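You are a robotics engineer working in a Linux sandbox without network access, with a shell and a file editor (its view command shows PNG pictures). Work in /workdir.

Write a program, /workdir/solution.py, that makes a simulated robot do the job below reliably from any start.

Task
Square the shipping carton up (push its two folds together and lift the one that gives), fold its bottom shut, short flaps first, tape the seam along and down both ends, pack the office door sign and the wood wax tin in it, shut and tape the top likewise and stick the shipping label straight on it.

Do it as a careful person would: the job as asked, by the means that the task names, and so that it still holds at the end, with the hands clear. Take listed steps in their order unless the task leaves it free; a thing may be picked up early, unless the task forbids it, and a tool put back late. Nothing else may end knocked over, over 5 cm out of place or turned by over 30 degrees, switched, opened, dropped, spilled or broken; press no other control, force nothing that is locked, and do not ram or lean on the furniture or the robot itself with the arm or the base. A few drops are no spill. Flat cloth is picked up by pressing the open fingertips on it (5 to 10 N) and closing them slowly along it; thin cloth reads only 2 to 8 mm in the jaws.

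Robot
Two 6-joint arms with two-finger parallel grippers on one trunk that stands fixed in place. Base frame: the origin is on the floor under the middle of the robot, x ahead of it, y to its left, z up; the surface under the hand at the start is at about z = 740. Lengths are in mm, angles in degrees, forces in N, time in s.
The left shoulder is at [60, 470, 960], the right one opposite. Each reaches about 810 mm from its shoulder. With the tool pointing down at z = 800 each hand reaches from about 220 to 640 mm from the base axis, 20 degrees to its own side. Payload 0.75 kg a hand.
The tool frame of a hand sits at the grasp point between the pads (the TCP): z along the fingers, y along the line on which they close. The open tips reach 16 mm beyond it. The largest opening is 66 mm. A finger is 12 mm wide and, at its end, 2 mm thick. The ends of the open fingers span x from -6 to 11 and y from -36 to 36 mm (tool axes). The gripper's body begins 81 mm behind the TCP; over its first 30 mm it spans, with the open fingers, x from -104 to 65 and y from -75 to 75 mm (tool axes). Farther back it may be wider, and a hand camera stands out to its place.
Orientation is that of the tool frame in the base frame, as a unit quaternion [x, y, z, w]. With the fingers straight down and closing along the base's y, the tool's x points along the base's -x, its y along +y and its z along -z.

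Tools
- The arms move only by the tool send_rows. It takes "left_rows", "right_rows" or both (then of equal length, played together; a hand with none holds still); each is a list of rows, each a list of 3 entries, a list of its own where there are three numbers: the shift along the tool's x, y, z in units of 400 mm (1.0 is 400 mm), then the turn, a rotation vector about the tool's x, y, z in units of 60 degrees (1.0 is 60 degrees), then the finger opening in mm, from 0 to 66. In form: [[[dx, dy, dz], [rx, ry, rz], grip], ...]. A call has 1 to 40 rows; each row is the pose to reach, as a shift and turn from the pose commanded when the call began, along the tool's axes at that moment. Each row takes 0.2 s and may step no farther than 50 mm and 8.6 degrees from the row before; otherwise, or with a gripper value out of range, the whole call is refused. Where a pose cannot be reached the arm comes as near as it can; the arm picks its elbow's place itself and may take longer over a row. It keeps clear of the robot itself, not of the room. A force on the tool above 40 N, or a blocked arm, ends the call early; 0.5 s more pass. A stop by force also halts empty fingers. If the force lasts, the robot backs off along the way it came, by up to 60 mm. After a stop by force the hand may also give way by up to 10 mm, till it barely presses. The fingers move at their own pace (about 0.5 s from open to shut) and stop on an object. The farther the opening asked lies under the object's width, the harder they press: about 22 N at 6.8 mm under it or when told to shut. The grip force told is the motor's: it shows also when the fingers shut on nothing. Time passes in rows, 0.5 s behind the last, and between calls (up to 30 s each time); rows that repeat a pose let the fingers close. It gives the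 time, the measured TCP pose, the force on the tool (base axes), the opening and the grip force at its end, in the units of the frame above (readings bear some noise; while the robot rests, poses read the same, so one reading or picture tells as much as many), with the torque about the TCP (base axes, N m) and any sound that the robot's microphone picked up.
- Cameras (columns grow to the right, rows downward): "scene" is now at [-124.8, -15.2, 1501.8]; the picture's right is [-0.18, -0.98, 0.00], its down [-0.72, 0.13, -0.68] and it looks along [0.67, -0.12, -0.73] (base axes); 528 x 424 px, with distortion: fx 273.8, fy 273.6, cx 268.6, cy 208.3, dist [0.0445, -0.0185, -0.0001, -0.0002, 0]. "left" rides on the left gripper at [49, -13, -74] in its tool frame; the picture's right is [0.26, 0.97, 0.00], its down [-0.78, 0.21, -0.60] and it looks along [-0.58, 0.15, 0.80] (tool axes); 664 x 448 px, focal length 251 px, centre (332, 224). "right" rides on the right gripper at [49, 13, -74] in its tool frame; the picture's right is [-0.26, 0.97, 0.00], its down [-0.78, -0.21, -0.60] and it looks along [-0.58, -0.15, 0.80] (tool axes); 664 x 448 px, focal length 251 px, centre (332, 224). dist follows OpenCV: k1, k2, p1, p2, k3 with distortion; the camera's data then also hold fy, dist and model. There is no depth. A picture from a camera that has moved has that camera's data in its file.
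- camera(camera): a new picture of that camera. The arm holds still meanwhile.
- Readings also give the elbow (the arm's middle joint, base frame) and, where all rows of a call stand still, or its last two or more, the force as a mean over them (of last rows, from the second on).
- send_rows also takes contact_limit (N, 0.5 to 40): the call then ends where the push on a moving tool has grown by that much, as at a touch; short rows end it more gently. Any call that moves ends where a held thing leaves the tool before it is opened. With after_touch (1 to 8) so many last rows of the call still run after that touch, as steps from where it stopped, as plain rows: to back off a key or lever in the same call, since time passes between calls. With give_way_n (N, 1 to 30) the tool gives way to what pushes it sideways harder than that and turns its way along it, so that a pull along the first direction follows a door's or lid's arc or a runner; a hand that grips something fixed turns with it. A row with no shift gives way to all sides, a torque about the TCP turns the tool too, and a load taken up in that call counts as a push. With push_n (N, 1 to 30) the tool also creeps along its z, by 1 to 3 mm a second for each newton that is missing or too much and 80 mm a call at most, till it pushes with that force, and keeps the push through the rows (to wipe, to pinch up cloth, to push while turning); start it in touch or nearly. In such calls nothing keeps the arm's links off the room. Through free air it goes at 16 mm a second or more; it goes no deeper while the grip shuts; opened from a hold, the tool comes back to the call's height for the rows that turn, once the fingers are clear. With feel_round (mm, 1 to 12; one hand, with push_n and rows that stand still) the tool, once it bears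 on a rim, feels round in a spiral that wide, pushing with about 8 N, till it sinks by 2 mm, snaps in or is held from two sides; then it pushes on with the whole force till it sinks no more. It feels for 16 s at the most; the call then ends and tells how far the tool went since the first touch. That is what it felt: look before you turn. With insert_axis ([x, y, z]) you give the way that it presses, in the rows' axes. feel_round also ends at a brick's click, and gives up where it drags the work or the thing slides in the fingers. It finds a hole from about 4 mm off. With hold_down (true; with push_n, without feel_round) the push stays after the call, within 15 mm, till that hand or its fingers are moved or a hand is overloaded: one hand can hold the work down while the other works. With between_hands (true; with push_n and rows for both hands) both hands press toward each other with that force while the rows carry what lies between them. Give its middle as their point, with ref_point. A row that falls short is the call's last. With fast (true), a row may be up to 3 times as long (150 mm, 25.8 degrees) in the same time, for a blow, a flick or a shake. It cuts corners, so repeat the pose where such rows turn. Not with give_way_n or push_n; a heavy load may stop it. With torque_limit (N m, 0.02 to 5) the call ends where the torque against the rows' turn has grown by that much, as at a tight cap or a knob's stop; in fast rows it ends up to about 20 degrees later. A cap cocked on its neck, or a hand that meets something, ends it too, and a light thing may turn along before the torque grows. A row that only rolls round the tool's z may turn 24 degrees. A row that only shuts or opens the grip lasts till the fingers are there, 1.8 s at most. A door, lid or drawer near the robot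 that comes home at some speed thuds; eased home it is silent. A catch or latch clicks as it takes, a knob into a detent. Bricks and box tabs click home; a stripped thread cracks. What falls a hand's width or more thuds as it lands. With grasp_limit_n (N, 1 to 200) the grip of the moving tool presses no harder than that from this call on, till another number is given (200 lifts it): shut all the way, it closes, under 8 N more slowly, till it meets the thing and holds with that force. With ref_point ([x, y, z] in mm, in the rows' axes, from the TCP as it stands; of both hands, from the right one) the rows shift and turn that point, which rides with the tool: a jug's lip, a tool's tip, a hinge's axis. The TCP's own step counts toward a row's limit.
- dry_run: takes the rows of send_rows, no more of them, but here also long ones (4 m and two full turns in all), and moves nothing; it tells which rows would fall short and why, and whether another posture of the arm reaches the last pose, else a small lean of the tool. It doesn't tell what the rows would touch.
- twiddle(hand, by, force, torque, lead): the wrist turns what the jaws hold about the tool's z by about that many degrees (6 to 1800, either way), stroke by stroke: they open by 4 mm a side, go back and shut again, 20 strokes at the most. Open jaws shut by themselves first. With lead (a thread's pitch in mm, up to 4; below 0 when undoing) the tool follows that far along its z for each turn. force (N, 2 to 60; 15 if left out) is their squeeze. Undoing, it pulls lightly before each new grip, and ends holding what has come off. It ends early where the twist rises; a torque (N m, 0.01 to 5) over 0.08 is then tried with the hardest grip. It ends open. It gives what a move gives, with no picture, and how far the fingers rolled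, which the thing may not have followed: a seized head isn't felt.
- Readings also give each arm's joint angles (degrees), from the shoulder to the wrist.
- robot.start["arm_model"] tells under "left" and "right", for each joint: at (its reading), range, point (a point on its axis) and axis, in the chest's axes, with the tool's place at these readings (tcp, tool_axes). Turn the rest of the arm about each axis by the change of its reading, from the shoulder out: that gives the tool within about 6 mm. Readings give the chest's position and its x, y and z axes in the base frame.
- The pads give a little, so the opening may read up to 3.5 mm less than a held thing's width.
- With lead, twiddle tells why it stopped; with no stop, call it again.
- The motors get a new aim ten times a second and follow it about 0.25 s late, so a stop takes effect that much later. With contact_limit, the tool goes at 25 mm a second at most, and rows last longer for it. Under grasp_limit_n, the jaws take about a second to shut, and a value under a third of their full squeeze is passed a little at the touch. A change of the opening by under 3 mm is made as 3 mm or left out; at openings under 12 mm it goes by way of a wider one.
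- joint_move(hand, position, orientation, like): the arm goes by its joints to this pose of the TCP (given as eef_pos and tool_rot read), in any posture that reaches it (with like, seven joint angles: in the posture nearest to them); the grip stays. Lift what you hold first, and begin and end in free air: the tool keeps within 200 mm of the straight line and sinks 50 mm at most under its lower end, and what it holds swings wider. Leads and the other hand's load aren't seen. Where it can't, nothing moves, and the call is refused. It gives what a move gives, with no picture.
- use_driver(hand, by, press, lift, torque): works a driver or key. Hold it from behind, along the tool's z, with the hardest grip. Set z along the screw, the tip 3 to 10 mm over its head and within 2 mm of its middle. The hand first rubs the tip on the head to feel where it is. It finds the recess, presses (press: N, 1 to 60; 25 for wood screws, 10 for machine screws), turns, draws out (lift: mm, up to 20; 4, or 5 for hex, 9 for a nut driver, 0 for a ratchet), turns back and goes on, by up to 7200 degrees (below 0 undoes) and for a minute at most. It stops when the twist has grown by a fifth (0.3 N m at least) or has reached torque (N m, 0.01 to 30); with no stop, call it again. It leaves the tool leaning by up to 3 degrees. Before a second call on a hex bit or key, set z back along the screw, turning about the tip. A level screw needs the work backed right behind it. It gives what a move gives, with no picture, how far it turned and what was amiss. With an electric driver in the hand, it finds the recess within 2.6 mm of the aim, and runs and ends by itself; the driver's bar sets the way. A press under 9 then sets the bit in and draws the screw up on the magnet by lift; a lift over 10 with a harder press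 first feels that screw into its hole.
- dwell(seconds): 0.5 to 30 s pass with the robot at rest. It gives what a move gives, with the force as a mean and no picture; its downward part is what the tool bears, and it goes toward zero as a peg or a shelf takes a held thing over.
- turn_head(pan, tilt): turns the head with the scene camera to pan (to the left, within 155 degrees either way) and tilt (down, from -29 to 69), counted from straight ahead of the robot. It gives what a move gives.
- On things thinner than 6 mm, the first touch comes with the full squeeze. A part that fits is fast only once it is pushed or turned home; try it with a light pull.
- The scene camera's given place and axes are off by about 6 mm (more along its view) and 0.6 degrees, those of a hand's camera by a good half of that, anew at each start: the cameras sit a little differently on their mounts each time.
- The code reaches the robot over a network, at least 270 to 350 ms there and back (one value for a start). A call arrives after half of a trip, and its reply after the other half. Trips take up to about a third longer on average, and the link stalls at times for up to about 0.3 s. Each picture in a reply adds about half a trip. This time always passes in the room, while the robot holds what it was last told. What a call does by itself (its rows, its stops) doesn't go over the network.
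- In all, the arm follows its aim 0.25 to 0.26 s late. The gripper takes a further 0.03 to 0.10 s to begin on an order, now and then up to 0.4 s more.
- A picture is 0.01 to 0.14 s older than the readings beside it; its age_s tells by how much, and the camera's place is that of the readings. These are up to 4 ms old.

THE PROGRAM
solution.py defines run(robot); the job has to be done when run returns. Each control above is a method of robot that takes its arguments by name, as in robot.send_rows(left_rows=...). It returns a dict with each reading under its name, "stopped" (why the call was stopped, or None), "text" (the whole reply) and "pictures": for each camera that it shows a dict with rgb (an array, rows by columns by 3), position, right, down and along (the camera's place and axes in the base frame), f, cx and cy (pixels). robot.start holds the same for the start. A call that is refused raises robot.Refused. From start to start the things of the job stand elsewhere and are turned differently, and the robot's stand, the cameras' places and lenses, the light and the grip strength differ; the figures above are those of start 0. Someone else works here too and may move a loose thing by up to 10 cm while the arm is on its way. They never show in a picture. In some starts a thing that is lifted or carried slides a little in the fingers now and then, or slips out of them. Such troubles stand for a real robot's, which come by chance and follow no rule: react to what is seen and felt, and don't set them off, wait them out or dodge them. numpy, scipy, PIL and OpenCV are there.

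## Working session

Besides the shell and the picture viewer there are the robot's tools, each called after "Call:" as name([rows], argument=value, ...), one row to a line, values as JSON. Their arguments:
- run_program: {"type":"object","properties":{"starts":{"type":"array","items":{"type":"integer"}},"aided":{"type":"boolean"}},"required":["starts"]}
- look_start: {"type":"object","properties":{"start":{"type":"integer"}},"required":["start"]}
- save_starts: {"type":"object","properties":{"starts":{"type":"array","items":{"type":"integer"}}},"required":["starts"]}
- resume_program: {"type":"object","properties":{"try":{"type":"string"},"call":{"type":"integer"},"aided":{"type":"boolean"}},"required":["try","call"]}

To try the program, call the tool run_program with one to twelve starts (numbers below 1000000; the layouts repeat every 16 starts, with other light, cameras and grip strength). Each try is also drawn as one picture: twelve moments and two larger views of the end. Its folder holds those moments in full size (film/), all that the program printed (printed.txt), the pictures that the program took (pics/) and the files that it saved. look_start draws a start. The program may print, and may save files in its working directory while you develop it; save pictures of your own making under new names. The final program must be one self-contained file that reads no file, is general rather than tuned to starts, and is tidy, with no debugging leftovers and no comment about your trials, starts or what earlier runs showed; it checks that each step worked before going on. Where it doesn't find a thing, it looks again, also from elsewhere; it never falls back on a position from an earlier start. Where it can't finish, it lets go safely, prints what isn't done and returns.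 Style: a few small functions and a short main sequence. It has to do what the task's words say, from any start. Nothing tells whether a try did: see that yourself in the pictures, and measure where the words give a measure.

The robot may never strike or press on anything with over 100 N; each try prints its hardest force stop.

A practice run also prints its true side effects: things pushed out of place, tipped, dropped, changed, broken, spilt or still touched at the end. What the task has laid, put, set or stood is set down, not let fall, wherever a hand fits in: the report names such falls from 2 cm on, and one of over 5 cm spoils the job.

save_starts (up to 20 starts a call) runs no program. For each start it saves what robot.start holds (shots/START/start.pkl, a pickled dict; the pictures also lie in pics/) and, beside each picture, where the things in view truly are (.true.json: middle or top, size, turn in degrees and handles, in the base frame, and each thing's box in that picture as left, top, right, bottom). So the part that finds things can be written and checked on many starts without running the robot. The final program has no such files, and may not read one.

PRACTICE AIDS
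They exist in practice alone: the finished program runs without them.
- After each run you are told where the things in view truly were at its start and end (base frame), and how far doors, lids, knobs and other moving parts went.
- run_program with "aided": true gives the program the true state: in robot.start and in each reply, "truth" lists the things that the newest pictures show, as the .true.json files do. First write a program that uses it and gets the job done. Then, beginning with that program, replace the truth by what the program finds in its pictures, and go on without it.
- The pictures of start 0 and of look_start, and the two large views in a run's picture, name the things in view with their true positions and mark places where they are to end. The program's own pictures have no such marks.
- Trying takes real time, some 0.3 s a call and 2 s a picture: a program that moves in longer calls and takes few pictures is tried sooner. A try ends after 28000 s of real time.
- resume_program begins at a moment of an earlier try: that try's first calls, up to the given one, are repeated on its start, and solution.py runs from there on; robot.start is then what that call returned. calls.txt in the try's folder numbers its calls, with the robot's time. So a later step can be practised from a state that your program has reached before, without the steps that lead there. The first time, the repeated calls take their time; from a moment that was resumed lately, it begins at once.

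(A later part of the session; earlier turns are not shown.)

```bash
cd /workdir; ls; ls dev dev/old; wc -l dev/*.py; cat dev/core.py
```

```text
dev
pics
runs
shots
solution.py
start0
dev:
bench.py
c1.py
c2.py
c3.py
c4.py
c5.py
c6.py
c7.py
cal.py
cal2.py
core.py
dbg.py
e1.py
e2.py
e3.py
e4.py
e5.py
e6.py
e7.py
e8.py
fake.py
fr.py
fr2.py
fr3.py
fr4.py
fr5.py
g1.py
job.py
l.sh
lay.py
lib0.py
lib1.py
log.sh
m1.py
m2.py
m3.py
mk.py
mont.py
motion.py
off.py
old
ov.py
parts.txt
show.py
t.sh
v.sh
vision.py
vt.py

dev/old:
core.py
dbg.py
job.py
motion.py
vision.py
   149 dev/bench.py
    23 dev/c1.py
    26 dev/c2.py
    22 dev/c3.py
    22 dev/c4.py
    26 dev/c5.py
    24 dev/c6.py
    23 dev/c7.py
    60 dev/cal.py
    32 dev/cal2.py
   185 dev/core.py
   114 dev/dbg.py
    17 dev/e1.py
    20 dev/e2.py
    20 dev/e3.py
    16 dev/e4.py
    33 dev/e5.py
    20 dev/e6.py
    13 dev/e7.py
    18 dev/e8.py
    11 dev/fake.py
    15 dev/fr.py
    25 dev/fr2.py
    13 dev/fr3.py
    10 dev/fr4.py
    26 dev/fr5.py
    19 dev/g1.py
   410 dev/job.py
    28 dev/lay.py
    38 dev/lib0.py
   135 dev/lib1.py
    18 dev/m1.py
     9 dev/m2.py
    17 dev/m3.py
    11 dev/mk.py
    13 dev/mont.py
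   200 dev/motion.py
     3 dev/off.py
    22 dev/ov.py
    23 dev/show.py
   277 dev/vision.py
    23 dev/vt.py
  2209 total
import cv2
import numpy as np
from scipy.ndimage import gaussian_filter1d, map_coordinates
from scipy.spatial.transform import Rotation

HANDS = ('left', 'right')
X, Y, Z = np.eye(3)
TABLE = 740.0
TIP = 16.0


class Trouble(Exception):
    """A step did not work."""


def check(condition, complaint):
    if not condition:
        raise Trouble(complaint)


# ---------------------------------------------------------------- geometry

def V(*a):
    return np.array(a, float)


def norm(v):
    return float(np.linalg.norm(v))


def unit(v):
    return np.asarray(v, float) / norm(v)


def cos(deg):
    return np.cos(np.radians(deg))


def sin(deg):
    return np.sin(np.radians(deg))


def wrap(deg, period=360):
    return (deg + period / 2) % period - period / 2


def heading(v):
    return float(np.degrees(np.arctan2(v[1], v[0])))


def bearing(deg):
    return V(cos(deg), sin(deg), 0)


def turn_by(vec):
    return cv2.Rodrigues(np.radians(np.asarray(vec, float)))[0]


def turn_of(R):
    return np.degrees(Rotation.from_matrix(R).as_rotvec())


def rot(axis, deg):
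    return turn_by(unit(axis) * deg)


def frame(z, y):
    """Tool axes with the fingers along z, closing as nearly along y as can be."""
    z = unit(z)
    y = unit(y - z * (y @ z))
    return np.column_stack([np.cross(y, z), y, z])


class Pose:
    """A place with level axes: u at the heading yaw, v to its left, z up."""

    def __init__(self, x, y, yaw, z=TABLE):
        self.o, self.yaw = V(x, y, z), float(yaw)
        self.u, self.v = bearing(yaw), bearing(yaw + 90)

    def __call__(self, u, v=0.0, z=0.0):
        return self.o + self.u * u + self.v * v + Z * z

    @property
    def values(self):
        return V(*self.o[:2], self.yaw)

    def at(self, z):
        return Pose(*self.values, z)

    def raised(self, by):
        return self.at(self.o[2] + by)

    def toward(self, other, t):
        x, y, z = self.o + (other.o - self.o) * t
        return Pose(x, y, self.yaw + (other.yaw - self.yaw) * t, z)

    def near(self, other, mm, degrees):
        return norm((self.o - other.o)[:2]) < mm and abs(wrap(self.yaw - other.yaw, 180)) < degrees

    def local(self, points):
        return (np.asarray(points) - self.o) @ np.column_stack([self.u, self.v, Z])

    def outline(self, u0, u1, v0, v1):
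        corners = [self(u0, v0), self(u1, v0), self(u1, v1), self(u0, v1), self(u0, v0)]
        return np.vstack([np.linspace(a, b, int(norm(b - a) / 15) + 2) for a, b in zip(corners, corners[1:])])

    def gap(self, points, u0, u1, v0, v1):
        """Distance of the nearest point from a rectangle; negative inside."""
        u, v = self.local(points).T[:2]
        du, dv = np.maximum(u0 - u, u - u1), np.maximum(v0 - v, v - v1)
        return float((np.hypot(np.maximum(du, 0), np.maximum(dv, 0)) + np.minimum(np.maximum(du, dv), 0)).min())


# ---------------------------------------------------------------- arm model

SHOULDER = {'left': V(60, 470, 960), 'right': V(60, -470, 960)}
MIRROR = {'left': -1, 'right': 1}
FLANGE = frame(X, Y)
REACH = 602.0
STIFFNESS = V(1.5, 4.5, 3.5, 1.0, 2.5, 0.2)
LOW, HIGH = V(-170, -100, 20, -172, -102, -172), V(170, 68.5, 170, 172, 123, 172)


def links(hand, q):
    """Elbow, wrist, TCP and tool axes at the joint angles q."""
    s = MIRROR[hand]
    waist = rot(Z, s * q[0])
    elbow = SHOULDER[hand] + waist @ rot(Y, q[1]) @ V(60, 0, 300)
    R = waist @ rot(Y, q[1] + q[2] - 90)
    wrist = elbow + 300 * R[:, 0]
    R = R @ rot(X, s * q[3]) @ rot(Y, q[4]) @ rot(X, s * q[5])
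    return elbow, wrist, wrist + 200 * R[:, 0], R @ FLANGE


def forward(hand, q):
    return links(hand, q)[2:]


def inverse(hand, p, R, bend):
    """Joint angles for a tool pose, with the wrist bent down (bend 1) or up (-1); beyond reach, for the nearest."""
    s, w = MIRROR[hand], p - 200 * R[:, 2] - SHOULDER[hand]
    d, upper, kink = np.clip(norm(w), 50, REACH), np.hypot(60, 300), np.arctan2(60, 300)
    q0 = heading(w)
    q1 = np.degrees(np.arctan2(norm(w[:2]), w[2]) - np.arccos((upper ** 2 + d * d - 9e4) / (2 * upper * d)) - kink)
    q2 = 180 - np.degrees(np.arccos((upper ** 2 + 9e4 - d * d) / (600 * upper)) - kink)
    M = (rot(Z, q0) @ rot(Y, q1 + q2 - 90)).T @ R @ FLANGE.T
    a, b, c = np.degrees([np.arctan2(bend * M[1, 0], -bend * M[2, 0]), np.arccos(np.clip(M[0, 0], -1, 1)),
                          np.arctan2(bend * M[0, 1], bend * M[0, 2])])
    return V(s * q0, q1, q2, s * a, bend * b, s * c)


def spare_reach(hand, p, R):
    return REACH - norm(p - 200 * R[:, 2] - SHOULDER[hand])


def ease(hand, poses):
    """How far (degrees, or twice as many mm) a path stays from the arm's limits and from a straight wrist."""
    least, last = 99.0, None
    for p, R, *_ in poses:
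        q = inverse(hand, p, R, 1)
        if last is not None and np.abs(q - last).max() > 170:
            return -50
        least, last = min(least, spare_reach(hand, p, R) / 2, (q - LOW).min(), (HIGH - q).min(), q[4] - 8), q
    return least


def loaded(hand, p, R, *loads):
    """The pose to command so that the soft arm stands at (p, R) while it exerts these (force, point) loads."""
    q, torque = inverse(hand, p, R, 1), np.zeros(6)
    p, R = forward(hand, q)
    for k, nudge in enumerate(np.eye(6) * .1):
        p2, R2 = forward(hand, q + nudge)
        torque[k] = sum(force @ (p2 + R2 @ R.T @ (point - p) - point) for force, point in loads) / np.radians(100)
    return forward(hand, q + torque / STIFFNESS)


def reaching(hand, point, R, grip=None, ahead=TIP, force=None):
    """The waypoint with the fingertips at the point, exerting that force. Far out, the hand leans to its shoulder."""
    for _ in range(30):
        if spare_reach(hand, point - ahead * R[:, 2], R) > 14:
            break
        R = rot(np.cross(R[:, 2], point - SHOULDER[hand]), 1) @ R
    p = point - ahead * R[:, 2]
    return (p, R, grip) if force is None else (*loaded(hand, p, R, (force, point)), grip)
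```

```bash
cd /workdir; cat dev/motion.py
```

```text
# ---------------------------------------------------------------- motion

REST = {'left': (V(240, 430, 1070), rot(Y, -20) @ frame(-Z, Y)), 'right': (V(230, -490, 1070), rot(Y, -20) @ frame(-Z, Y))}


class Arm:
    """One arm. Poses are true ones: the calibrated errors are taken out on the way to the motors."""

    def __init__(self, hand, reading):
        self.hand = hand
        self.offsets, self.base, self.trim = np.zeros(6), np.zeros(3), np.zeros(6)
        self.read(reading)
        self.adopt(self.raw)
        self.lost = True
        self.grip = float(np.clip(self.width, 0, 66))

    def read(self, reading):
        def get(name):
            return reading[self.hand + '_' + name]

        self.raw = V(*get('eef_pos')), Rotation.from_quat(get('tool_rot')).as_matrix()
        self.q = np.delete(V(*get('joint angles')), 2)
        self.force, self.width, self.bend = V(*get('force')), get('width'), 1 if self.q[4] > 0 else -1

    def true(self, p, R):
        p, R = forward(self.hand, inverse(self.hand, p, R, self.bend) + self.offsets)
        return p + self.base, R

    @property
    def pose(self):
        return self.true(*self.raw)

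    @property
    def tip(self):
        p, R = self.pose
        return p + TIP * R[:, 2]

    def joints(self, p, R, bend=1):
        return inverse(self.hand, p - self.base, R, bend) - self.offsets

    def command(self, p, R):
        return forward(self.hand, self.joints(p + self.trim[:3], turn_by(self.trim[3:]) @ R, self.bend))

    def adopt(self, sent):
        """Takes note of a commanded pose that the robot has set by itself."""
        p, R = self.true(*sent)
        self.sent, self.aim = sent, (p - self.trim[:3], turn_by(-self.trim[3:]) @ R)

    def miss(self):
        p, R = self.pose
        return np.r_[self.aim[0] - p, turn_of(self.aim[1] @ R.T)]

    def arc(self, p, R, grip=None):
        """Waypoints of a move on which the tool's point goes straight, and its axes turn as the joints find easiest."""
        q0, q1 = inverse(self.hand, *self.aim, 1), inverse(self.hand, p, R, 1)
        steps = np.linspace(0, 1, int(np.abs(q1 - q0).max() / 6) + 2)[1:]
        bowed = [forward(self.hand, q0 + (q1 - q0) * t) for t in steps]
        straight = [(self.aim[0] + (p - self.aim[0]) * t, axes) for t, (_, axes) in zip(steps, bowed)]
        if ease(self.hand, [self.aim] + straight) < min(5, ease(self.hand, [self.aim]) - 2, ease(self.hand, [(p, R)]) - 2):
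            straight = [(V(*b[:2], max(b[2], s[2])), axes) for (b, axes), (s, _) in zip(bowed, straight)]
        return [(*pose, grip) for pose in straight]


def between(a, b, t):
    return a[0] + (b[0] - a[0]) * t, a[1] @ turn_by(turn_of(a[1].T @ b[1]) * t)


def row(base, pose, grip):
    return [list(base[1].T @ (pose[0] - base[0]) / 400), list(turn_of(base[1].T @ pose[1]) / 60), float(grip)]


def together(*stations):
    return {hand: [station[hand] for station in stations] for hand in HANDS}


class Bot:
    def __init__(self, robot):
        self.robot, self.heard = robot, ''
        self.arms = {hand: Arm(hand, robot.start) for hand in HANDS}
        self.left, self.right = self.arms.values()
        self.errors = {'scene': np.zeros(6), 'left': np.zeros(15), 'right': np.zeros(15)}
        self.gains = {}

    def call(self, name, **args):
        try:
            reply = getattr(self.robot, name)(**args)
        except self.robot.Refused as refusal:
            raise Trouble(str(refusal)) from None
        if 'left_eef_pos' in reply:
            for arm in self.arms.values():
                arm.read(reply)
        self.heard += reply['text'].partition('heard:')[2].partition('\n')[0]
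        return reply

    def view(self, name):
        picture = self.call('camera', camera=name)['pictures'][name]
        view = View(picture, name, self.arms[name].q if name in HANDS else None, self.errors[name], self.gains.get(name))
        self.gains[name] = view.gains
        return view

    def correct(self, errors):
        self.errors = errors
        for hand, arm in self.arms.items():
            arm.offsets, arm.base = errors[hand][6:12], errors[hand][12:]
            arm.adopt(arm.sent)

    def sample(self, paths, step, turn):
        """Cuts waypoints (place[, axes[, opening]]; None keeps one) into rows that the hands play together."""
        now = {h: (*self.arms[h].aim, self.arms[h].grip) for h in paths}
        dense = {h: [] for h in paths}
        for k in range(max(map(len, paths.values()))):
            goal = {}
            for h, path in paths.items():
                given = (*path[min(k, len(path) - 1)], None, None)
                goal[h] = tuple(old if new is None else new for old, new in zip(now[h], given))
            n = max(max(norm(goal[h][0] - now[h][0]) / step, norm(turn_of(now[h][1].T @ goal[h][1])) / turn)
                    for h in paths)
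            n = max(1, int(np.ceil(n)))
            for h in paths:
                dense[h] += [(*between(now[h], goal[h], i / n), goal[h][2]) for i in range(1, n + 1)]
            now = goal
        return dense

    def play(self, dense, options):
        """Sends one call's rows, and tells why it was stopped, if it was."""
        sent = {h: [self.arms[h].sent] + [self.arms[h].command(p, R) for p, R, _ in d] for h, d in dense.items()}
        rows = {h + '_rows': [row(s[0], pose, w[2]) for pose, w in zip(s[1:], dense[h])] for h, s in sent.items()}
        reply = self.call('send_rows', **rows, **options)
        stopped, short = reply['stopped'] or '', 'out of reach' in reply['text']
        for h, s in sent.items():
            arm = self.arms[h]
            arm.grip = dense[h][-1][2]
            arm.lost = arm.lost or bool(stopped) or short or 'push_n' in options
            if 'as far along' in stopped:
                k = int(stopped.split('row ')[1].split()[0])
                line = s[k][0] - s[k - 1][0]
                arm.adopt(between(s[k - 1], s[k], (arm.raw[0] - s[k - 1][0]) @ line / max(line @ line, 1e-6)))
            elif stopped:
                arm.adopt(arm.raw)
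            else:
                arm.sent, arm.aim = s[-1], dense[h][-1][:2]
        return stopped

    def push_on(self, step=30, turn=6.5, hold=0, **args):
        """Moves the named hands through their waypoints till something stops them, and tells what did."""
        paths = {h: args.pop(h) for h in HANDS if h in args}
        dense = self.sample({h: p if isinstance(p, list) else [p] for h, p in paths.items()}, step, turn)
        dense = {h: d + d[-1:] * hold for h, d in dense.items()}
        stopped = ''
        while not stopped and next(iter(dense.values())):
            n = min(40, len(next(iter(dense.values()))))
            for h, d in dense.items():
                n = min([n] + [k for k in range(1, n) if norm(turn_of(self.arms[h].aim[1].T @ d[k][1])) > 100])
            stopped = self.play({h: d[:n] for h, d in dense.items()}, args)
            dense = {h: d[n:] for h, d in dense.items()}
        return stopped

    def move(self, **args):
        stopped = self.push_on(**args)
        check(not stopped, stopped)

    def grip(self, hold=2, **openings):
        self.move(hold=hold, **{h: (None, None, opening) for h, opening in openings.items()})

    def fly(self, **goals):
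        """Moves through free air."""
        for h in goals:
            if self.arms[h].lost or self.arms[h].bend < 0:
                self.resync(h)
            self.arms[h].trim = np.zeros(6)
            self.arms[h].adopt(self.arms[h].sent)
        self.move(step=38, **{h: self.arms[h].arc(*goal) for h, goal in goals.items()})

    def rest(self, *hands):
        away = [h for h in hands or HANDS if self.arms[h].lost or norm(self.arms[h].aim[0] - REST[h][0]) > 1]
        if away:
            self.fly(**{h: REST[h] for h in away})

    def settle(self, *hands, tolerance=1.5, tries=3):
        """Takes out the sag and lag of the soft joints."""
        most = V(9, 9, 9, 3, 3, 3)
        for _ in range(tries):
            off = [h for h in hands if norm(self.arms[h].miss() * V(1, 1, 1, 1.5, 1.5, 1.5)) > tolerance]
            if not off:
                return
            for h in off:
                self.arms[h].trim += np.clip(self.arms[h].miss() * V(1, 1, 1, .7, .7, .7), -most, most)
            self.move(**{h: self.arms[h].aim for h in off})

    def resync(self, hand):
        """Makes the commanded pose a known one again, with the wrist bent down."""
        arm = self.arms[hand]
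        q = np.clip(inverse(hand, *arm.raw, 1), LOW + 1, HIGH - 1)
        p, R = forward(hand, q)
        self.call('joint_move', hand=hand, position=list(p), like=list(np.insert(q, 2, 0)),
                  orientation=list(Rotation.from_matrix(R).as_quat()))
        arm.trim, arm.lost = np.zeros(6), False
        arm.adopt((p, R))
```

```bash
cd /workdir; cat dev/vision.py
```

```text
# ---------------------------------------------------------------- vision

TABLE_TINT = V(.865, .985, 1.15)


def level_grid(xs, ys, z):
    xs, ys = np.meshgrid(xs, ys)
    return np.dstack([xs, ys, np.full(xs.shape, z)])


class View:
    """A picture with the place and axes of its camera, and its colours."""

    def __init__(self, picture, name, q, error, gains=None):
        self.name, self.q = name, q
        self.given = V(*picture['position']), np.column_stack([picture[way] for way in ('right', 'down', 'along')])
        self.eye, self.axes = true_camera(self, error)
        self.focal, self.centre = V(picture['f'], picture.get('fy', picture['f'])), V(picture['cx'], picture['cy'])
        self.dist = picture.get('dist', np.zeros(5))
        rgb = cv2.GaussianBlur(picture['rgb'].astype(np.float32), (0, 0), .6)
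        self.gains = self.white_balance(rgb) if gains is None else gains
        r, g, b = (rgb * self.gains).astype(np.float32).transpose(2, 0, 1)
        warm, red, light = (r - b) / (r + b + 20), (r - g) / (r + g + 20), (r + g + b) / 3
        rosy, table = (r - 2 * g + b) / (r + g + 30), (warm < -.05) & (light > 35)
        usual = np.median(light[table]) if table.sum() > 3000 else 120
        white = (light > min(1.35 * usual, 225)) & (abs(warm) < .09)
        self.warm, self.light, self.table = warm, light, table
        self.colours = {
            'card': (r - b, (warm > .07) & (red < .2), table),
            'wood': (r - b, (warm > .12) & (red > .15) & (red < .33), table),
            'gun': (r - b, (warm > .2) & (red > .17), warm < .15),
            'red': (rosy * 200, rosy > .19, rosy < .19),
            'lid': (g - b, (warm > .01) & (red < .085) & (light > .9 * usual), warm < .01),
            'paper': (light, white, ~white & (warm < .2)),
        }

    def white_balance(self, rgb):
        """The gains that give the bluest part of the table top its known tint."""
        points = level_grid(np.arange(330, 650, 5), np.arange(-500, 340, 5), TABLE)
        seen = np.column_stack([self.at(rgb[..., k], points).ravel() for k in range(3)])
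        seen = seen[(seen.sum(1) > 150) & (seen.max(1) < 245)]
        if len(seen) < 100:
            return np.ones(3)
        warm = seen[:, 0] / seen[:, 2]
        tint = np.median(seen[warm < np.percentile(warm, 45)], 0)
        return np.clip(TABLE_TINT * tint.mean() / tint, .85, 1.15)

    def sees(self, points):
        return (points - self.eye) @ self.axes

    def pixels(self, seen):
        xy = seen[..., :2] / np.maximum(seen[..., 2:], 1)
        r2 = np.minimum((xy ** 2).sum(-1, keepdims=True), 2.5)
        return self.centre + self.focal * xy * (1 + r2 * (self.dist[0] + r2 * (self.dist[1] + r2 * self.dist[4])))

    def sample(self, image, pixels):
        return map_coordinates(image.astype(np.float32), [pixels[..., 1], pixels[..., 0]], order=1)

    def at(self, image, points):
        return self.sample(image, self.pixels(self.sees(points)))

    def fit(self, colour, shape, guess, spread, radii):
        x, (count,) = refine([self], colour, lambda x: [[self.sees(solid) for solid in shape(x)]], guess, spread, radii)
        return x, count

    def outline(self, solids):
        """Points on the outline of convex solids (camera axes), as weights of their corners, and the outward ways."""
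        flat = [self.focal * s[:, :2] / np.maximum(s[:, 2:], 1) for s in solids]
        starts = np.cumsum([0] + [len(s) for s in solids])
        hulls, samples, normals = [], [], []
        for s, xy, start in zip(solids, flat, starts):
            if s[:, 2].min() < 8:
                continue
            ring = cv2.convexHull(xy.astype(np.float32), returnPoints=False).ravel()
            sides = xy[np.roll(ring, -1)] - xy[ring]
            lengths = np.hypot(*sides.T)
            out = sides[:, ::-1] * V(1, -1) / np.maximum(lengths, 1e-6)[:, None]
            hulls.append((out, (out * xy[ring]).sum(1)))
            for i, j, length, n in zip(ring, np.roll(ring, -1), lengths, out):
                count = min(int(length / 2.5 + .7), 20)
                samples += [(start + i, start + j, (k + .5) / count) for k in range(count)]
                normals += [n] * count
        weights, normals = np.zeros((len(samples), starts[-1])), np.reshape(normals, (-1, 2))
        for row, (i, j, t) in zip(weights, samples):
            row[[i, j]] = 1 - t, t
        seen = weights @ np.vstack(solids)
        free = np.ones(len(seen), bool)
        for step in (.03, 3):
            probe = self.focal * seen[:, :2] / seen[:, 2:] + normals * step
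            for out, limit in hulls:
                free &= (probe @ out.T - limit).max(1) > 0
        return weights[free], normals[free]

    def edges(self, solids, colour, radius):
        """The outline's points for which the picture shows an edge nearby, their outward ways and the edges' pixels."""
        contrast, inside, outside = self.colours[colour]
        weights, normals = self.outline(solids)
        steps = np.arange(-radius - 3, radius + 3.1, .5)
        line = self.pixels(weights @ np.vstack(solids))[:, None] + normals[:, None] * steps[:, None]
        fall = -gaussian_filter1d(self.sample(contrast, line), 1.2, order=1)
        fits = (self.sample(inside, line[:, 2:-10]) > .5) & (self.sample(outside, line[:, 11:-1]) > .5)
        peak = (fall[:, 6:-6] >= fall[:, 5:-7]) & (fall[:, 6:-6] > fall[:, 7:-5])
        score = fall[:, 6:-6] * fits * peak / (1 + (steps[6:-6] / radius) ** 2)
        found = np.flatnonzero(score.max(1, initial=0) > 1)
        k = score[found].argmax(1) + 6
        before, top, after = (fall[found, k + i] for i in (-1, 0, 1))
        shift = (before - after) / (before - 2 * top + after) / 4
        return weights[found], normals[found], line[found, k] + normals[found] * shift[:, None]


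def refine(views, colour, seen, guess, spread, radii):
    """Fits the values x, known to lie about spread from the guess, so that the outlines seen(x) meet the edges.

    seen(x) gives the solids in each view's camera axes. Also returns the number of edge points met in each view.
    """
    x, spread = V(*guess), V(*spread)
    for radius in radii:
        marks = [view.edges(solids, colour, radius) for view, solids in zip(views, seen(x))]

        def offsets(x):
            return [((view.pixels(weights @ np.vstack(solids)) - pixels) * normals).sum(1)
                    for view, solids, (weights, normals, pixels) in zip(views, seen(x), marks)]

        error = np.concatenate(offsets(x))
        slopes = np.column_stack([np.concatenate(offsets(x + nudge / 100)) - error for nudge in np.diag(spread)]) * 100
        step = np.zeros(len(x))
        for scale in np.geomspace(radius, max(radius / 6, .5), 8):
            trusted = slopes.T / (1 + ((error + slopes @ step) / scale) ** 2) / max(scale, 1.5) ** 2
            step = -np.linalg.solve(trusted @ slopes + np.eye(len(x)), trusted @ error + (x - guess) / spread)
        x = x + step * spread
    return x, [int((abs(e) < 1).sum()) for e in offsets(x)]


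def search(view, colour, shape, guess, reach, turns, cell=3):
    """Where, within reach of the guess (x, y, yaw, ...), the shape best covers its colour, and how well (up to 1)."""
    _, inside, outside = view.colours[colour]
    corners = np.vstack(shape(guess))
    z = corners[:, 2].mean()

    def shadow(points):
        return (view.eye + (points - view.eye) * (z - view.eye[2]) / (points[:, 2:] - view.eye[2]))[:, :2] - guess[:2]

    size, far = int(np.hypot(*shadow(corners).T).max() / cell * 1.1) + 6, int(reach / cell)
    grid = np.arange(-size - far, size + far + 1) * cell
    score = view.at(inside * 1. - outside, level_grid(guess[0] + grid, guess[1] + grid, z))
    best = -1, guess
    for turn in turns:
        x = V(*guess[:2], guess[2] + turn, *guess[3:])
        mask = np.zeros((2 * size + 1,) * 2, np.float32)
        for solid in shape(x):
            cv2.fillConvexPoly(mask, cv2.convexHull((shadow(solid) / cell + size).round().astype(np.int32)), 1)
        stencil = 2 * mask - cv2.dilate(mask, np.ones((9, 9)))
        _, match, _, place = cv2.minMaxLoc(cv2.matchTemplate(score, stencil / abs(stencil).sum(), cv2.TM_CCORR))
        x[:2] += (V(*place) - far) * cell
        best = max(best, (match, x), key=lambda option: option[0])
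    return best


# ---------------------------------------------------------------- shapes

def block(origin, *spans):
    """The corners of a block, given as (axis, from, to) three times."""
    (a, *da), (b, *db), (c, *dc) = spans
    return np.array([origin + a * i + b * j + c * k for i in da for j in db for k in dc])


def drum(centre, radius, *heights):
    ring = np.array([bearing(a) for a in range(0, 360, 15)]) * radius * 1.005
    return np.vstack([centre + ring + Z * z for z in heights])


def carton(shear, upper, lower):
    """Walls and flaps about the carton's middle: x along its length, z along its tube.

    The flaps' angles count inward, in the order: at -y, +x, +y, -x.
    """
    long, short = X * 110, bearing(shear) * 75
    folds = [-long - short, long - short, long + short, short - long]
    solids = []
    for k in range(4):
        middle, half = (folds[k] + folds[k - 3]) / 2, (110, 75)[k % 2]
        along = (folds[k - 3] - middle) / half
        out = V(along[1], -along[0], 0)
        solids.append(block(middle, (along, -half, half), (out, 0, 4), (Z, -50.5, 50.5)))
        for up, angle in ((Z, upper[k]), (-Z, lower[k])):
            way, face = up * cos(angle) - out * sin(angle), out * cos(angle) + up * sin(angle)
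            solids.append(block(middle + out * 2 + up * (50.5, 46.8)[k % 2], (along, 3 - half, half - 3), (way, 0, 76), (face, -2, 2)))
    return solids


def placed(solids, x, z=TABLE):
    return [solid @ rot(Z, x[2]).T + V(x[0], x[1], z) for solid in solids]


def lying(x):
    """The carton on a long wall: that wall's middle and yaw, and the shear."""
    centre = V(75 * cos(x[3]), 0, 4 + 75 * sin(x[3]))
    return placed([solid @ rot(X, 90).T + centre for solid in carton(x[3], [0] * 4, [0] * 4)], x)


def flat_carton(x):
    return lying(V(*x[:3], 2))


def inverted(x):
    """The carton standing on its open flaps: middle, yaw, shear and the upper flaps' angles."""
    return placed(carton(x[3], x[4:8], [0] * 4), x, TABLE + 126.5)


def upright(x):
    """The carton on its shut bottom: middle, yaw, shear and the top flaps' angles."""
    return placed(carton(x[3], x[4:8], [90] * 4), x, TABLE + 52.5)


def sign_shape(x):
    return placed([block(0, (X, -75, 75), (Y, -22.5, 22.5), (Z, 0, 24))], x)


def tin_shape(x):
    return placed([drum(0, 24, 26)], x)


def bevelled(x0, x1, y0, y1, z0, z1):
    return np.vstack([block(0, (X, x0, x1), (Y, y0 + k, y1 - k), (Z, z0 + 3 - k, z1 - 3 + k)) for k in (0, 3)])


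GUN_BODY = [drum(V(38, 8, 0), 54, -24, 25), bevelled(-151, -22, -28, -6.5, -15, 16)]
GUN_RED = [drum(V(41, 9, 0), 38.7, 21), bevelled(-152, -22, -28, -8.6, -14, 13)]


def gun_shape(x):
    return placed(GUN_BODY, x, TABLE + 29)


def label_shape(x, z=TABLE + 75):
    return placed([block(0, (X, -57, 57), (Y, -38, 38), (Z, 0, .2))], x, z)


# ---------------------------------------------------------------- calibration

SURVEY = {'left': [(300, 230, 930), (430, 120, 1000), (270, 60, 1040), (400, 10, 900),
                   (450, 200, 920), (330, -40, 960), (260, 130, 900), (380, 90, 1060)],
          'right': [(300, -130, 930), (450, -250, 1000), (280, -330, 1040), (440, -440, 900),
                    (420, -150, 920), (330, -420, 960), (250, -230, 900), (420, -300, 1060)]}


def survey_pose(hand, k, target):
    """A pose from which the hand's camera sees the target past the fingers, rolled further for each k."""
    p = V(*SURVEY[hand][k])
    q = inverse(hand, p, frame(target - p, Y), 1)
    R = forward(hand, V(*q[:5], 42 * k - 147))[1] @ rot(Y, 12)
    return (p, R, 0) if ease(hand, [(p, R)]) > 6 else None


def true_camera(view, error):
    """Where a picture was truly taken from, given the camera's error and, for a hand's camera, its arm's."""
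    eye, axes = view.given
    if view.name in HANDS:
        (p, R), (p2, R2) = forward(view.name, view.q), forward(view.name, view.q + error[6:12])
        eye, axes = p2 + error[12:] + R2 @ R.T @ (eye - p), R2 @ R.T @ axes
    return eye + axes @ error[:3], axes @ turn_by(error[3:6])


def solve_errors(views, flat):
    """The errors of the cameras and arms that make all views agree on the flat carton, and the edge points met."""
    def errors(x):
        return {'scene': x[3:9], 'left': x[9:24], 'right': x[24:]}

    def seen(x):
        solids, cameras = flat_carton(x), [true_camera(view, errors(x)[view.name]) for view in views]
        return [[(solid - eye) @ axes for solid in solids] for eye, axes in cameras]

    spread = [30, 30, 3, 6, 6, 9, .6, .6, .6] + [3, 3, 4, .4, .4, .4, .6, .4, .4, 2.5, 2.5, 3.5, 4, 4, 3] * 2
    x, counts = refine(views, 'card', seen, np.r_[flat, np.zeros(36)], spread, (50, 35, 20, 10, 5, 3, 2))
    return errors(x), counts
```

```bash
cd /workdir; cat dev/bench.py; cat dev/dbg.py; cat dev/mk.py; cat dev/parts.txt
```

```text
# ---------------------------------------------------------------- the bench

PLATE = 185.0
TOPS = {lying: TABLE, inverted: TABLE + 181, upright: TABLE + 107}
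LYING = [(lying, (shear,)) for shear in (2, 20, 40, 60, 80)]
ERECT = [(inverted, (shear, 0, 0, 0, 0)) for shear in (70, 90, 110)]
OPEN, FOLDED, SHUT = (90, 0, 0, 0, 0), (90, -10, 90, -10, 90), (90, 90, 90, 90, 90)


class Thing:
    """A loose thing: its looks, its bounds, the hand for it, and the part of the table in which to look for it."""

    def __init__(self, name, colour, shape, bounds, hand, region, turns):
        self.name, self.colour, self.shape, self.bounds = name, colour, shape, bounds
        self.hand, self.region, self.turns = hand, V(*region), turns
        self.place = self.home = None
        self.held = False

    def outline(self, place=None):
        return (place or self.place).outline(*self.bounds)

    def sight(self, view, guess, reach, turns):
        """Its place, if the view shows it within reach of the guess."""
        match, x = search(view, self.colour, self.shape, guess, reach, turns if len(self.turns) > 1 else [0])
        radii = (4, 3, 2, 2) if view.name == 'scene' else (16, 8, 4, 3)
        x, count = view.fit(self.colour, self.shape, x, (15, 15, 8), radii)
        return Pose(*x) if match > .45 and count > 10 else None


class Bench:
    """What is known of the table and the things on it."""

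    def __init__(self, bot):
        self.bot, self.edge, self.box, self.shape, self.state = bot, None, None, None, None
        self.sign = Thing('door sign', 'wood', sign_shape, (-75, 75, -23, 23), 'left', (430, 150, 0), range(-90, 90, 6))
        self.tin = Thing('wax tin', 'lid', tin_shape, (-27, 27, -27, 27), 'left', (430, 150, 0), [0])
        self.gun = Thing('tape gun', 'gun', gun_shape, (-154, 154, -62, 62), 'right', (480, -520, 10), range(-80, 81, 5))
        self.label = Thing('label', 'paper', label_shape, (-57, 86, -60, 60), 'left', (570, 130, 0), range(-60, 61, 5))
        self.things = self.sign, self.tin, self.gun, self.label

    def obstacles(self, *spared):
        return np.vstack([thing.outline() for thing in self.things if thing.place and thing not in spared])

    def glance(self, hand, target):
        """A picture of the target from the hand's camera, high above it."""
        away = bearing(heading(target - SHOULDER[hand]))
        R = frame(-Z * cos(20) + away * sin(20), np.cross(Z, away))
        self.bot.fly(**{hand: reaching(hand, target - away * 90 + Z * 270, R, 66)})
        return self.bot.view(hand)

    def find(self, thing, view=None):
        """Looks for a thing with the scene camera, and then with a hand's camera from several places."""
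        if view is None:
            self.bot.rest()
            view = self.bot.view('scene')
        place = thing.sight(view, thing.region, 180 if thing is self.label else 290, thing.turns)
        for dx, dy in ((0, 0), (-100, 120), (100, 120), (-100, -120), (100, -120)):
            if place is None:
                guess = thing.region + V(dx, dy, 0)
                place = thing.sight(self.glance(thing.hand, V(*guess[:2], TABLE)), guess, 140, thing.turns)
        check(place, 'the %s is not to be seen' % thing.name)
        thing.place = place
        return place

    def close_in(self, thing, hover):
        """Brings the hand to hover(place) over a thing, and follows the thing if it is not where it was."""
        for _ in range(5):
            before = thing.place
            self.bot.fly(**{thing.hand: hover(before)})
            place = thing.sight(self.bot.view(thing.hand), before.values, 120, range(-40, 41, 5))
            thing.place = place or self.find(thing)
            if place and place.near(before, 15, 8):
                return place
        raise Trouble('the %s does not stay in sight' % thing.name)

    def sight_carton(self, view, states, guess, reach, turns):
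        """The match, shape and values of the state that suits the view best."""
        found = [(*search(view, 'card', shape, np.r_[guess, state], reach, turns), shape) for shape, state in states]
        match, x, shape = max(found, key=lambda option: option[0])
        x, count = view.fit('card', shape, x, (15, 15, 6, 10, 15, 15, 15, 15)[:len(x)], (6, 4, 3, 2, 2))
        return match if count > 20 else 0, shape, x

    def carton(self, *states, yaw=None, clear=True):
        """Finds the carton, in one of these states, with the hands out of the way. Gives the middle of its top."""
        if clear:
            self.bot.rest()
        guess = V(*self.box.o[:2], self.box.yaw if yaw is None else yaw)
        for reach, turns in ((130, range(-30, 31, 5)), (280, range(-90, 90, 5))):
            match, shape, x = self.sight_carton(self.bot.view('scene'), states, guess, reach, turns)
            if match > .6 - .15 * (not clear):
                self.shape, self.state, self.box = shape, x[3:], Pose(*x[:3], TOPS[shape])
                return self.box
        raise Trouble('the carton is not as it should be')

    def hover(self, **goals):
        """Flies to the carton, and makes sure that it is still where it was seen."""
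        self.bot.fly(**goals)
        view, x = self.bot.view('scene'), np.r_[self.box.values, self.state]
        here, around = (search(view, 'card', self.shape, x, reach, turns)[0]
                        for reach, turns in ((6, [0]), (120, range(-30, 31, 6))))
        check(here > around - .07, 'the carton has been moved')

    def free_spot(self, thing):
        """A bare place on the left of the table, clear of the work on the carton."""
        xs, ys = np.arange(150, 750, 4), np.arange(150, 600, 4)
        view = self.bot.view('scene')
        bare = view.at(view.table, level_grid(xs, ys, TABLE)) > .5
        room = cv2.distanceTransform(cv2.medianBlur(bare.astype(np.uint8), 3), cv2.DIST_L2, 3) * 4

        def merit(spot):
            cells = ((thing.outline(spot)[:, :2] - 150) / 4).round().astype(int)
            return min(room[cells[:, 1], cells[:, 0]].min(), 36) - (spot.o[0] - self.edge) / 25 - abs(spot.o[1] - 320) / 12

        return max((Pose(self.edge + x, y, 0) for x in range(50, 260, 10) for y in range(280, 430, 10)), key=merit)


def calibrate(bot, bench):
    """Looks at the flat carton from many sides, to learn the errors of the arms and the cameras."""
    bot.call('turn_head', pan=0, tilt=54)
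    for hand in HANDS:
        bot.view(hand)
    bot.rest()
    views = [bot.view('scene')]
    match, flat = search(views[0], 'card', flat_carton, V(450, -120, -90), 280, range(-70, 71, 4))
    check(match > .6, 'the flat carton is not to be seen')
    for k in range(8):
        poses = {hand: survey_pose(hand, k, Pose(*flat)(75)) for hand in HANDS}
        poses = {hand: pose for hand, pose in poses.items() if pose}
        if poses:
            bot.fly(**poses)
        views += [bot.view(hand) for hand in poses]
    bot.rest()
    views.append(bot.view('scene'))
    errors, counts = solve_errors(views, flat)
    check(min(counts[0], counts[-1], np.percentile(counts, 20)) > 45, 'the views of the carton disagree')
    bot.correct(errors)
    bench.box = Pose(*flat)


def survey(bot, bench):
    """Finds the table's near edge and the things on it."""
    bot.rest()
    view, xs = bot.view('scene'), np.arange(150, 450, 2)
    share = view.at(view.table, level_grid(xs, np.arange(-400, 341, 20), TABLE)).mean(0)
    bench.edge = float(xs[gaussian_filter1d(share, 4, order=1).argmax()])
    for thing in bench.things:
        bench.find(thing, view)


# ---------------------------------------------------------------- DEV ONLY
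import pickle as _pk, base64 as _b64
np.set_printoptions(precision=1, suppress=True, linewidth=170)
class _D: n=0; log={}; out=open('log.txt','w'); pics=[]; bot=None; truth=None; S={}; verbose=True
def P_(*a): print(*a,file=_D.out,flush=True)
def T(name):
    for x in _D.truth or []:
        if x['name']==name: return x
def tstate():
    o=[]
    for x in _D.truth or []:
        n=x['name']
        if n.startswith('shipping carton'):
            n=''.join(w[0] for w in n.split()[2:]) if 'back' not in n else 'B'+''.join(w[0] for w in n.split()[3:])
            if 'now' in x:
                if abs(x['now'])>1: o.append('%s=%.0f'%(n,x['now']))
            elif n=='': o.insert(0,'C%s y%.0f t%s'%([int(v) for v in x['centre']],x['yaw'],x.get('tilt')))
        elif n=='red tape gun' and x.get('tilt',0)+abs(x['centre'][2]-769)>0: o.append('G%s y%.0f t%s'%([int(v) for v in x['centre']],x['yaw'],x.get('tilt')))
    return ' '.join(sorted(o))
def _mark():
    _D.log[_D.n]=_pk.dumps(({h:a.__dict__ for h,a in _D.bot.arms.items()},_D.S,_D.n))
    _pk.dump(_D.log,open('states.pkl','wb'))
_call=Bot.call
def call(self,name,**a):
    _D.bot=self
    if _D.n and (_D.n not in _D.log or True): _mark()
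    r=_call(self,name,**a); _D.n+=1
    if r.get('truth'): _D.truth=r['truth']
    if name=='camera':
        _D.pics.append((_D.n,a['camera'],{k:v for k,v in r['pictures'][a['camera']].items() if k!='rgb'},{h:dict(x.__dict__) for h,x in self.arms.items()},_D.truth))
        _pk.dump(_D.pics,open('pics.pkl','wb')); cv2.imwrite('p%03d_%s.png'%(_D.n,a['camera']),r['pictures'][a['camera']]['rgb'][:,:,::-1])
        P_('#%d pic %s'%(_D.n,a['camera']),tstate()); _mark()
    ex=[l for l in r['text'].split('\n') if not l.startswith(('left_','right_','chest','head','clock','left joints','right joints','taken','stops so','stopped'))]
    if ex: P_('   !',' | '.join(ex)[:300])
    return r
Bot.call=call
_play=Bot.play
def play(self,dense,options):
    r=_play(self,dense,options); _mark()
    s='#%d %.0fs'%(_D.n,self.reply['clock'])
    for h in dense:
        a=self.arms[h]; m=-a.miss()
        s+=' %s%s e%s%s F%s w%.1f'%(h[0].upper(),a.pose[0].round().astype(int),m[:3].round().astype(int),m[3:].round().astype(int),a.force.round().astype(int),a.width)
    st=self.reply['stopped']
    P_(s,('STOP '+st[11:75]) if st else '',tstate())
    return r
Bot.play=play
def begin(robot):
    st=robot.start; extra=0
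    if 'left_eef_pos' not in st:
        st=robot.dwell(seconds=.5); extra=1
        class W:
            start=st
            def __getattr__(s,k): return getattr(r0,k)
        r0=robot; robot=W()
    b=Bot(robot); _D.bot=b; _D.truth=st.get('truth')
    if globals().get('RESUME'):
        arms,S,_D.n=_pk.loads(_b64.b64decode(RESUME)); _D.S.update(S); _D.n+=extra
        for h in HANDS: b.arms[h].__dict__.update(arms[h])
    return b
def cframe():
    c=T('shipping carton inside'); u=bearing(c['yaw']); v=np.cross(Z,u)
    return V(*c['top'][:2],740)+v*45,u,v
def ang():
    for n in ('left wall','right wall','back wall'):
        x=T('shipping carton '+n)
        if x: return x['now'] if n!='back wall' else 180-x['now']
def gun_in_tool(b):
    g=T('red tape gun')
    if not g or 'handles' not in g: return
    p,R=b.right.pose; C=R.T@(V(*g['centre'])-p); H=R.T@(V(*g['handles'][0])-p); d=C-H
    P_('    gun C',C,'H',H,'ang %.1f side %.1f'%(np.degrees(np.arctan2(d[2],abs(d[0]))),np.degrees(np.arcsin(d[1]/norm(d)))),'gf',b.reply.get('right_grasp_force'))
KNOWN={(415,-100):{'right':(-0.8,0.43,-1.0,1.46,1.9,-1.63),'left':(1.36,1.0,-.15,-3.79,.88,3.93)},
 8:{'left':(.35,-.91,.65,1.13,-2.81,2.28),'right':(.79,-.66,.72,-1.66,-1.16,1.87)},
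 12:{'left':(.11,-.2,-1.26,-.23,.18,-1.42),'right':(0,-2.09,1.46,2.06,-2.58,4.48)}}
KNOWN[9]=KNOWN[(415,-100)]
def known(b,s):
    for h,a in b.arms.items(): a.offsets=V(*KNOWN[s][h]); a.adopt(a.sent)
def full():
    for x in _D.truth or []:
        if x['name'].startswith('shipping'): P_('     ',{k:v for k,v in x.items() if k not in('box','moves','shut_open')})
def tpose(name):
    x=_D.S[name]=T(name) or _D.S.get(name); return Pose(*x['centre'][:2],x['yaw'])
def tflat():
    o,u,v=cframe(); return Pose(o[0],o[1],heading(u))
def tgrip(b):
    g=T('red tape gun')
    if g and 'handles' in g:
        p,R=b.right.pose; C=R.T@(V(*g['centre'])-p); H=R.T@(V(*g['handles'][0])-p); d=C-H
        pitch=np.degrees(np.arctan2(d[2],d[0])); A=rot(Y,-pitch)@frame(-Z,-Y); q=-(A@C)
        _D.S['grip']=V(pitch,q[0],q[2])
    return _D.S['grip']
CAMP={'left':V(49,-13,-74),'right':V(49,13,-74)}
def camaxes(h):
    s=1 if h=='left' else -1
    a=unit(V(-.58,.15*s,.8)); r=unit(V(.26*s,.97,0)); r=unit(r-a*(r@a)); return np.column_stack([r,np.cross(a,r),a])
def dview(h,eye,target,up):
    a=unit(target-eye); r=unit(np.cross(a,up)); R=np.column_stack([r,np.cross(a,r),a])@camaxes(h).T
    return eye-R@CAMP[h],R
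def tbox(z=921,near=-40):
    c=T('shipping carton inside')
    if c: return Pose(*c['top'][:2],near+wrap(c['yaw']-near,180),z)
    W={n:T('shipping carton'+n) for n in ('',' back wall',' left wall',' right wall')}
    a,b=(W[''],W[' back wall']) if W[''] and W[' back wall'] else (W[' left wall'],W[' right wall'])
    o=(V(*a['centre'])+V(*b['centre']))/2; yaw=W['']['yaw'] if W[''] else heading(V(*a['centre'])-V(*b['centre']))
    return Pose(o[0],o[1],near+wrap(yaw-near,180),z)
def look(b,h,eye,target):
    opts=[]
    for a in range(0,360,30):
        d=unit(target-eye); up=rot(d,a)@unit(np.cross(d,Y+X*.1)); p=dview(h,eye,target,up); opts.append((min(ease(h,[p]),20)+min(p[0][2]-TIP-780,0)+min((p[0]+p[1]@V(-104,0,-95))[2]-800,0)-norm(turn_of(p[1].T@b.arms[h].aim[1]))/30,p))
    e,p=max(opts,key=lambda o:o[0]); P_('look',e,p[0])
    if e>-3: b.fly(**{h:p}); b.picture(h)
import sys,glob,pickle,base64,os
# mk.py main.py [run call]
a=sys.argv[1:]
open('/workdir/solution.py','w').write('def run(robot): raise SystemExit("build failed")')
parts=[p for p in open('/workdir/dev/parts.txt').read().split()]
src=''.join(open('/workdir/dev/'+p).read() for p in parts+['dbg.py',a[0]])
if len(a)>1:
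    run=sorted(glob.glob('/workdir/runs/'+a[1]+'*'))[-1]
    src+='\nRESUME=%r\n'%base64.b64encode(pickle.load(open(run+'/states.pkl','rb'))[int(a[2])]).decode()
    print(run)
open('/workdir/solution.py','w').write(src); compile(src,'s','exec')
core.py motion.py vision.py job.py
```

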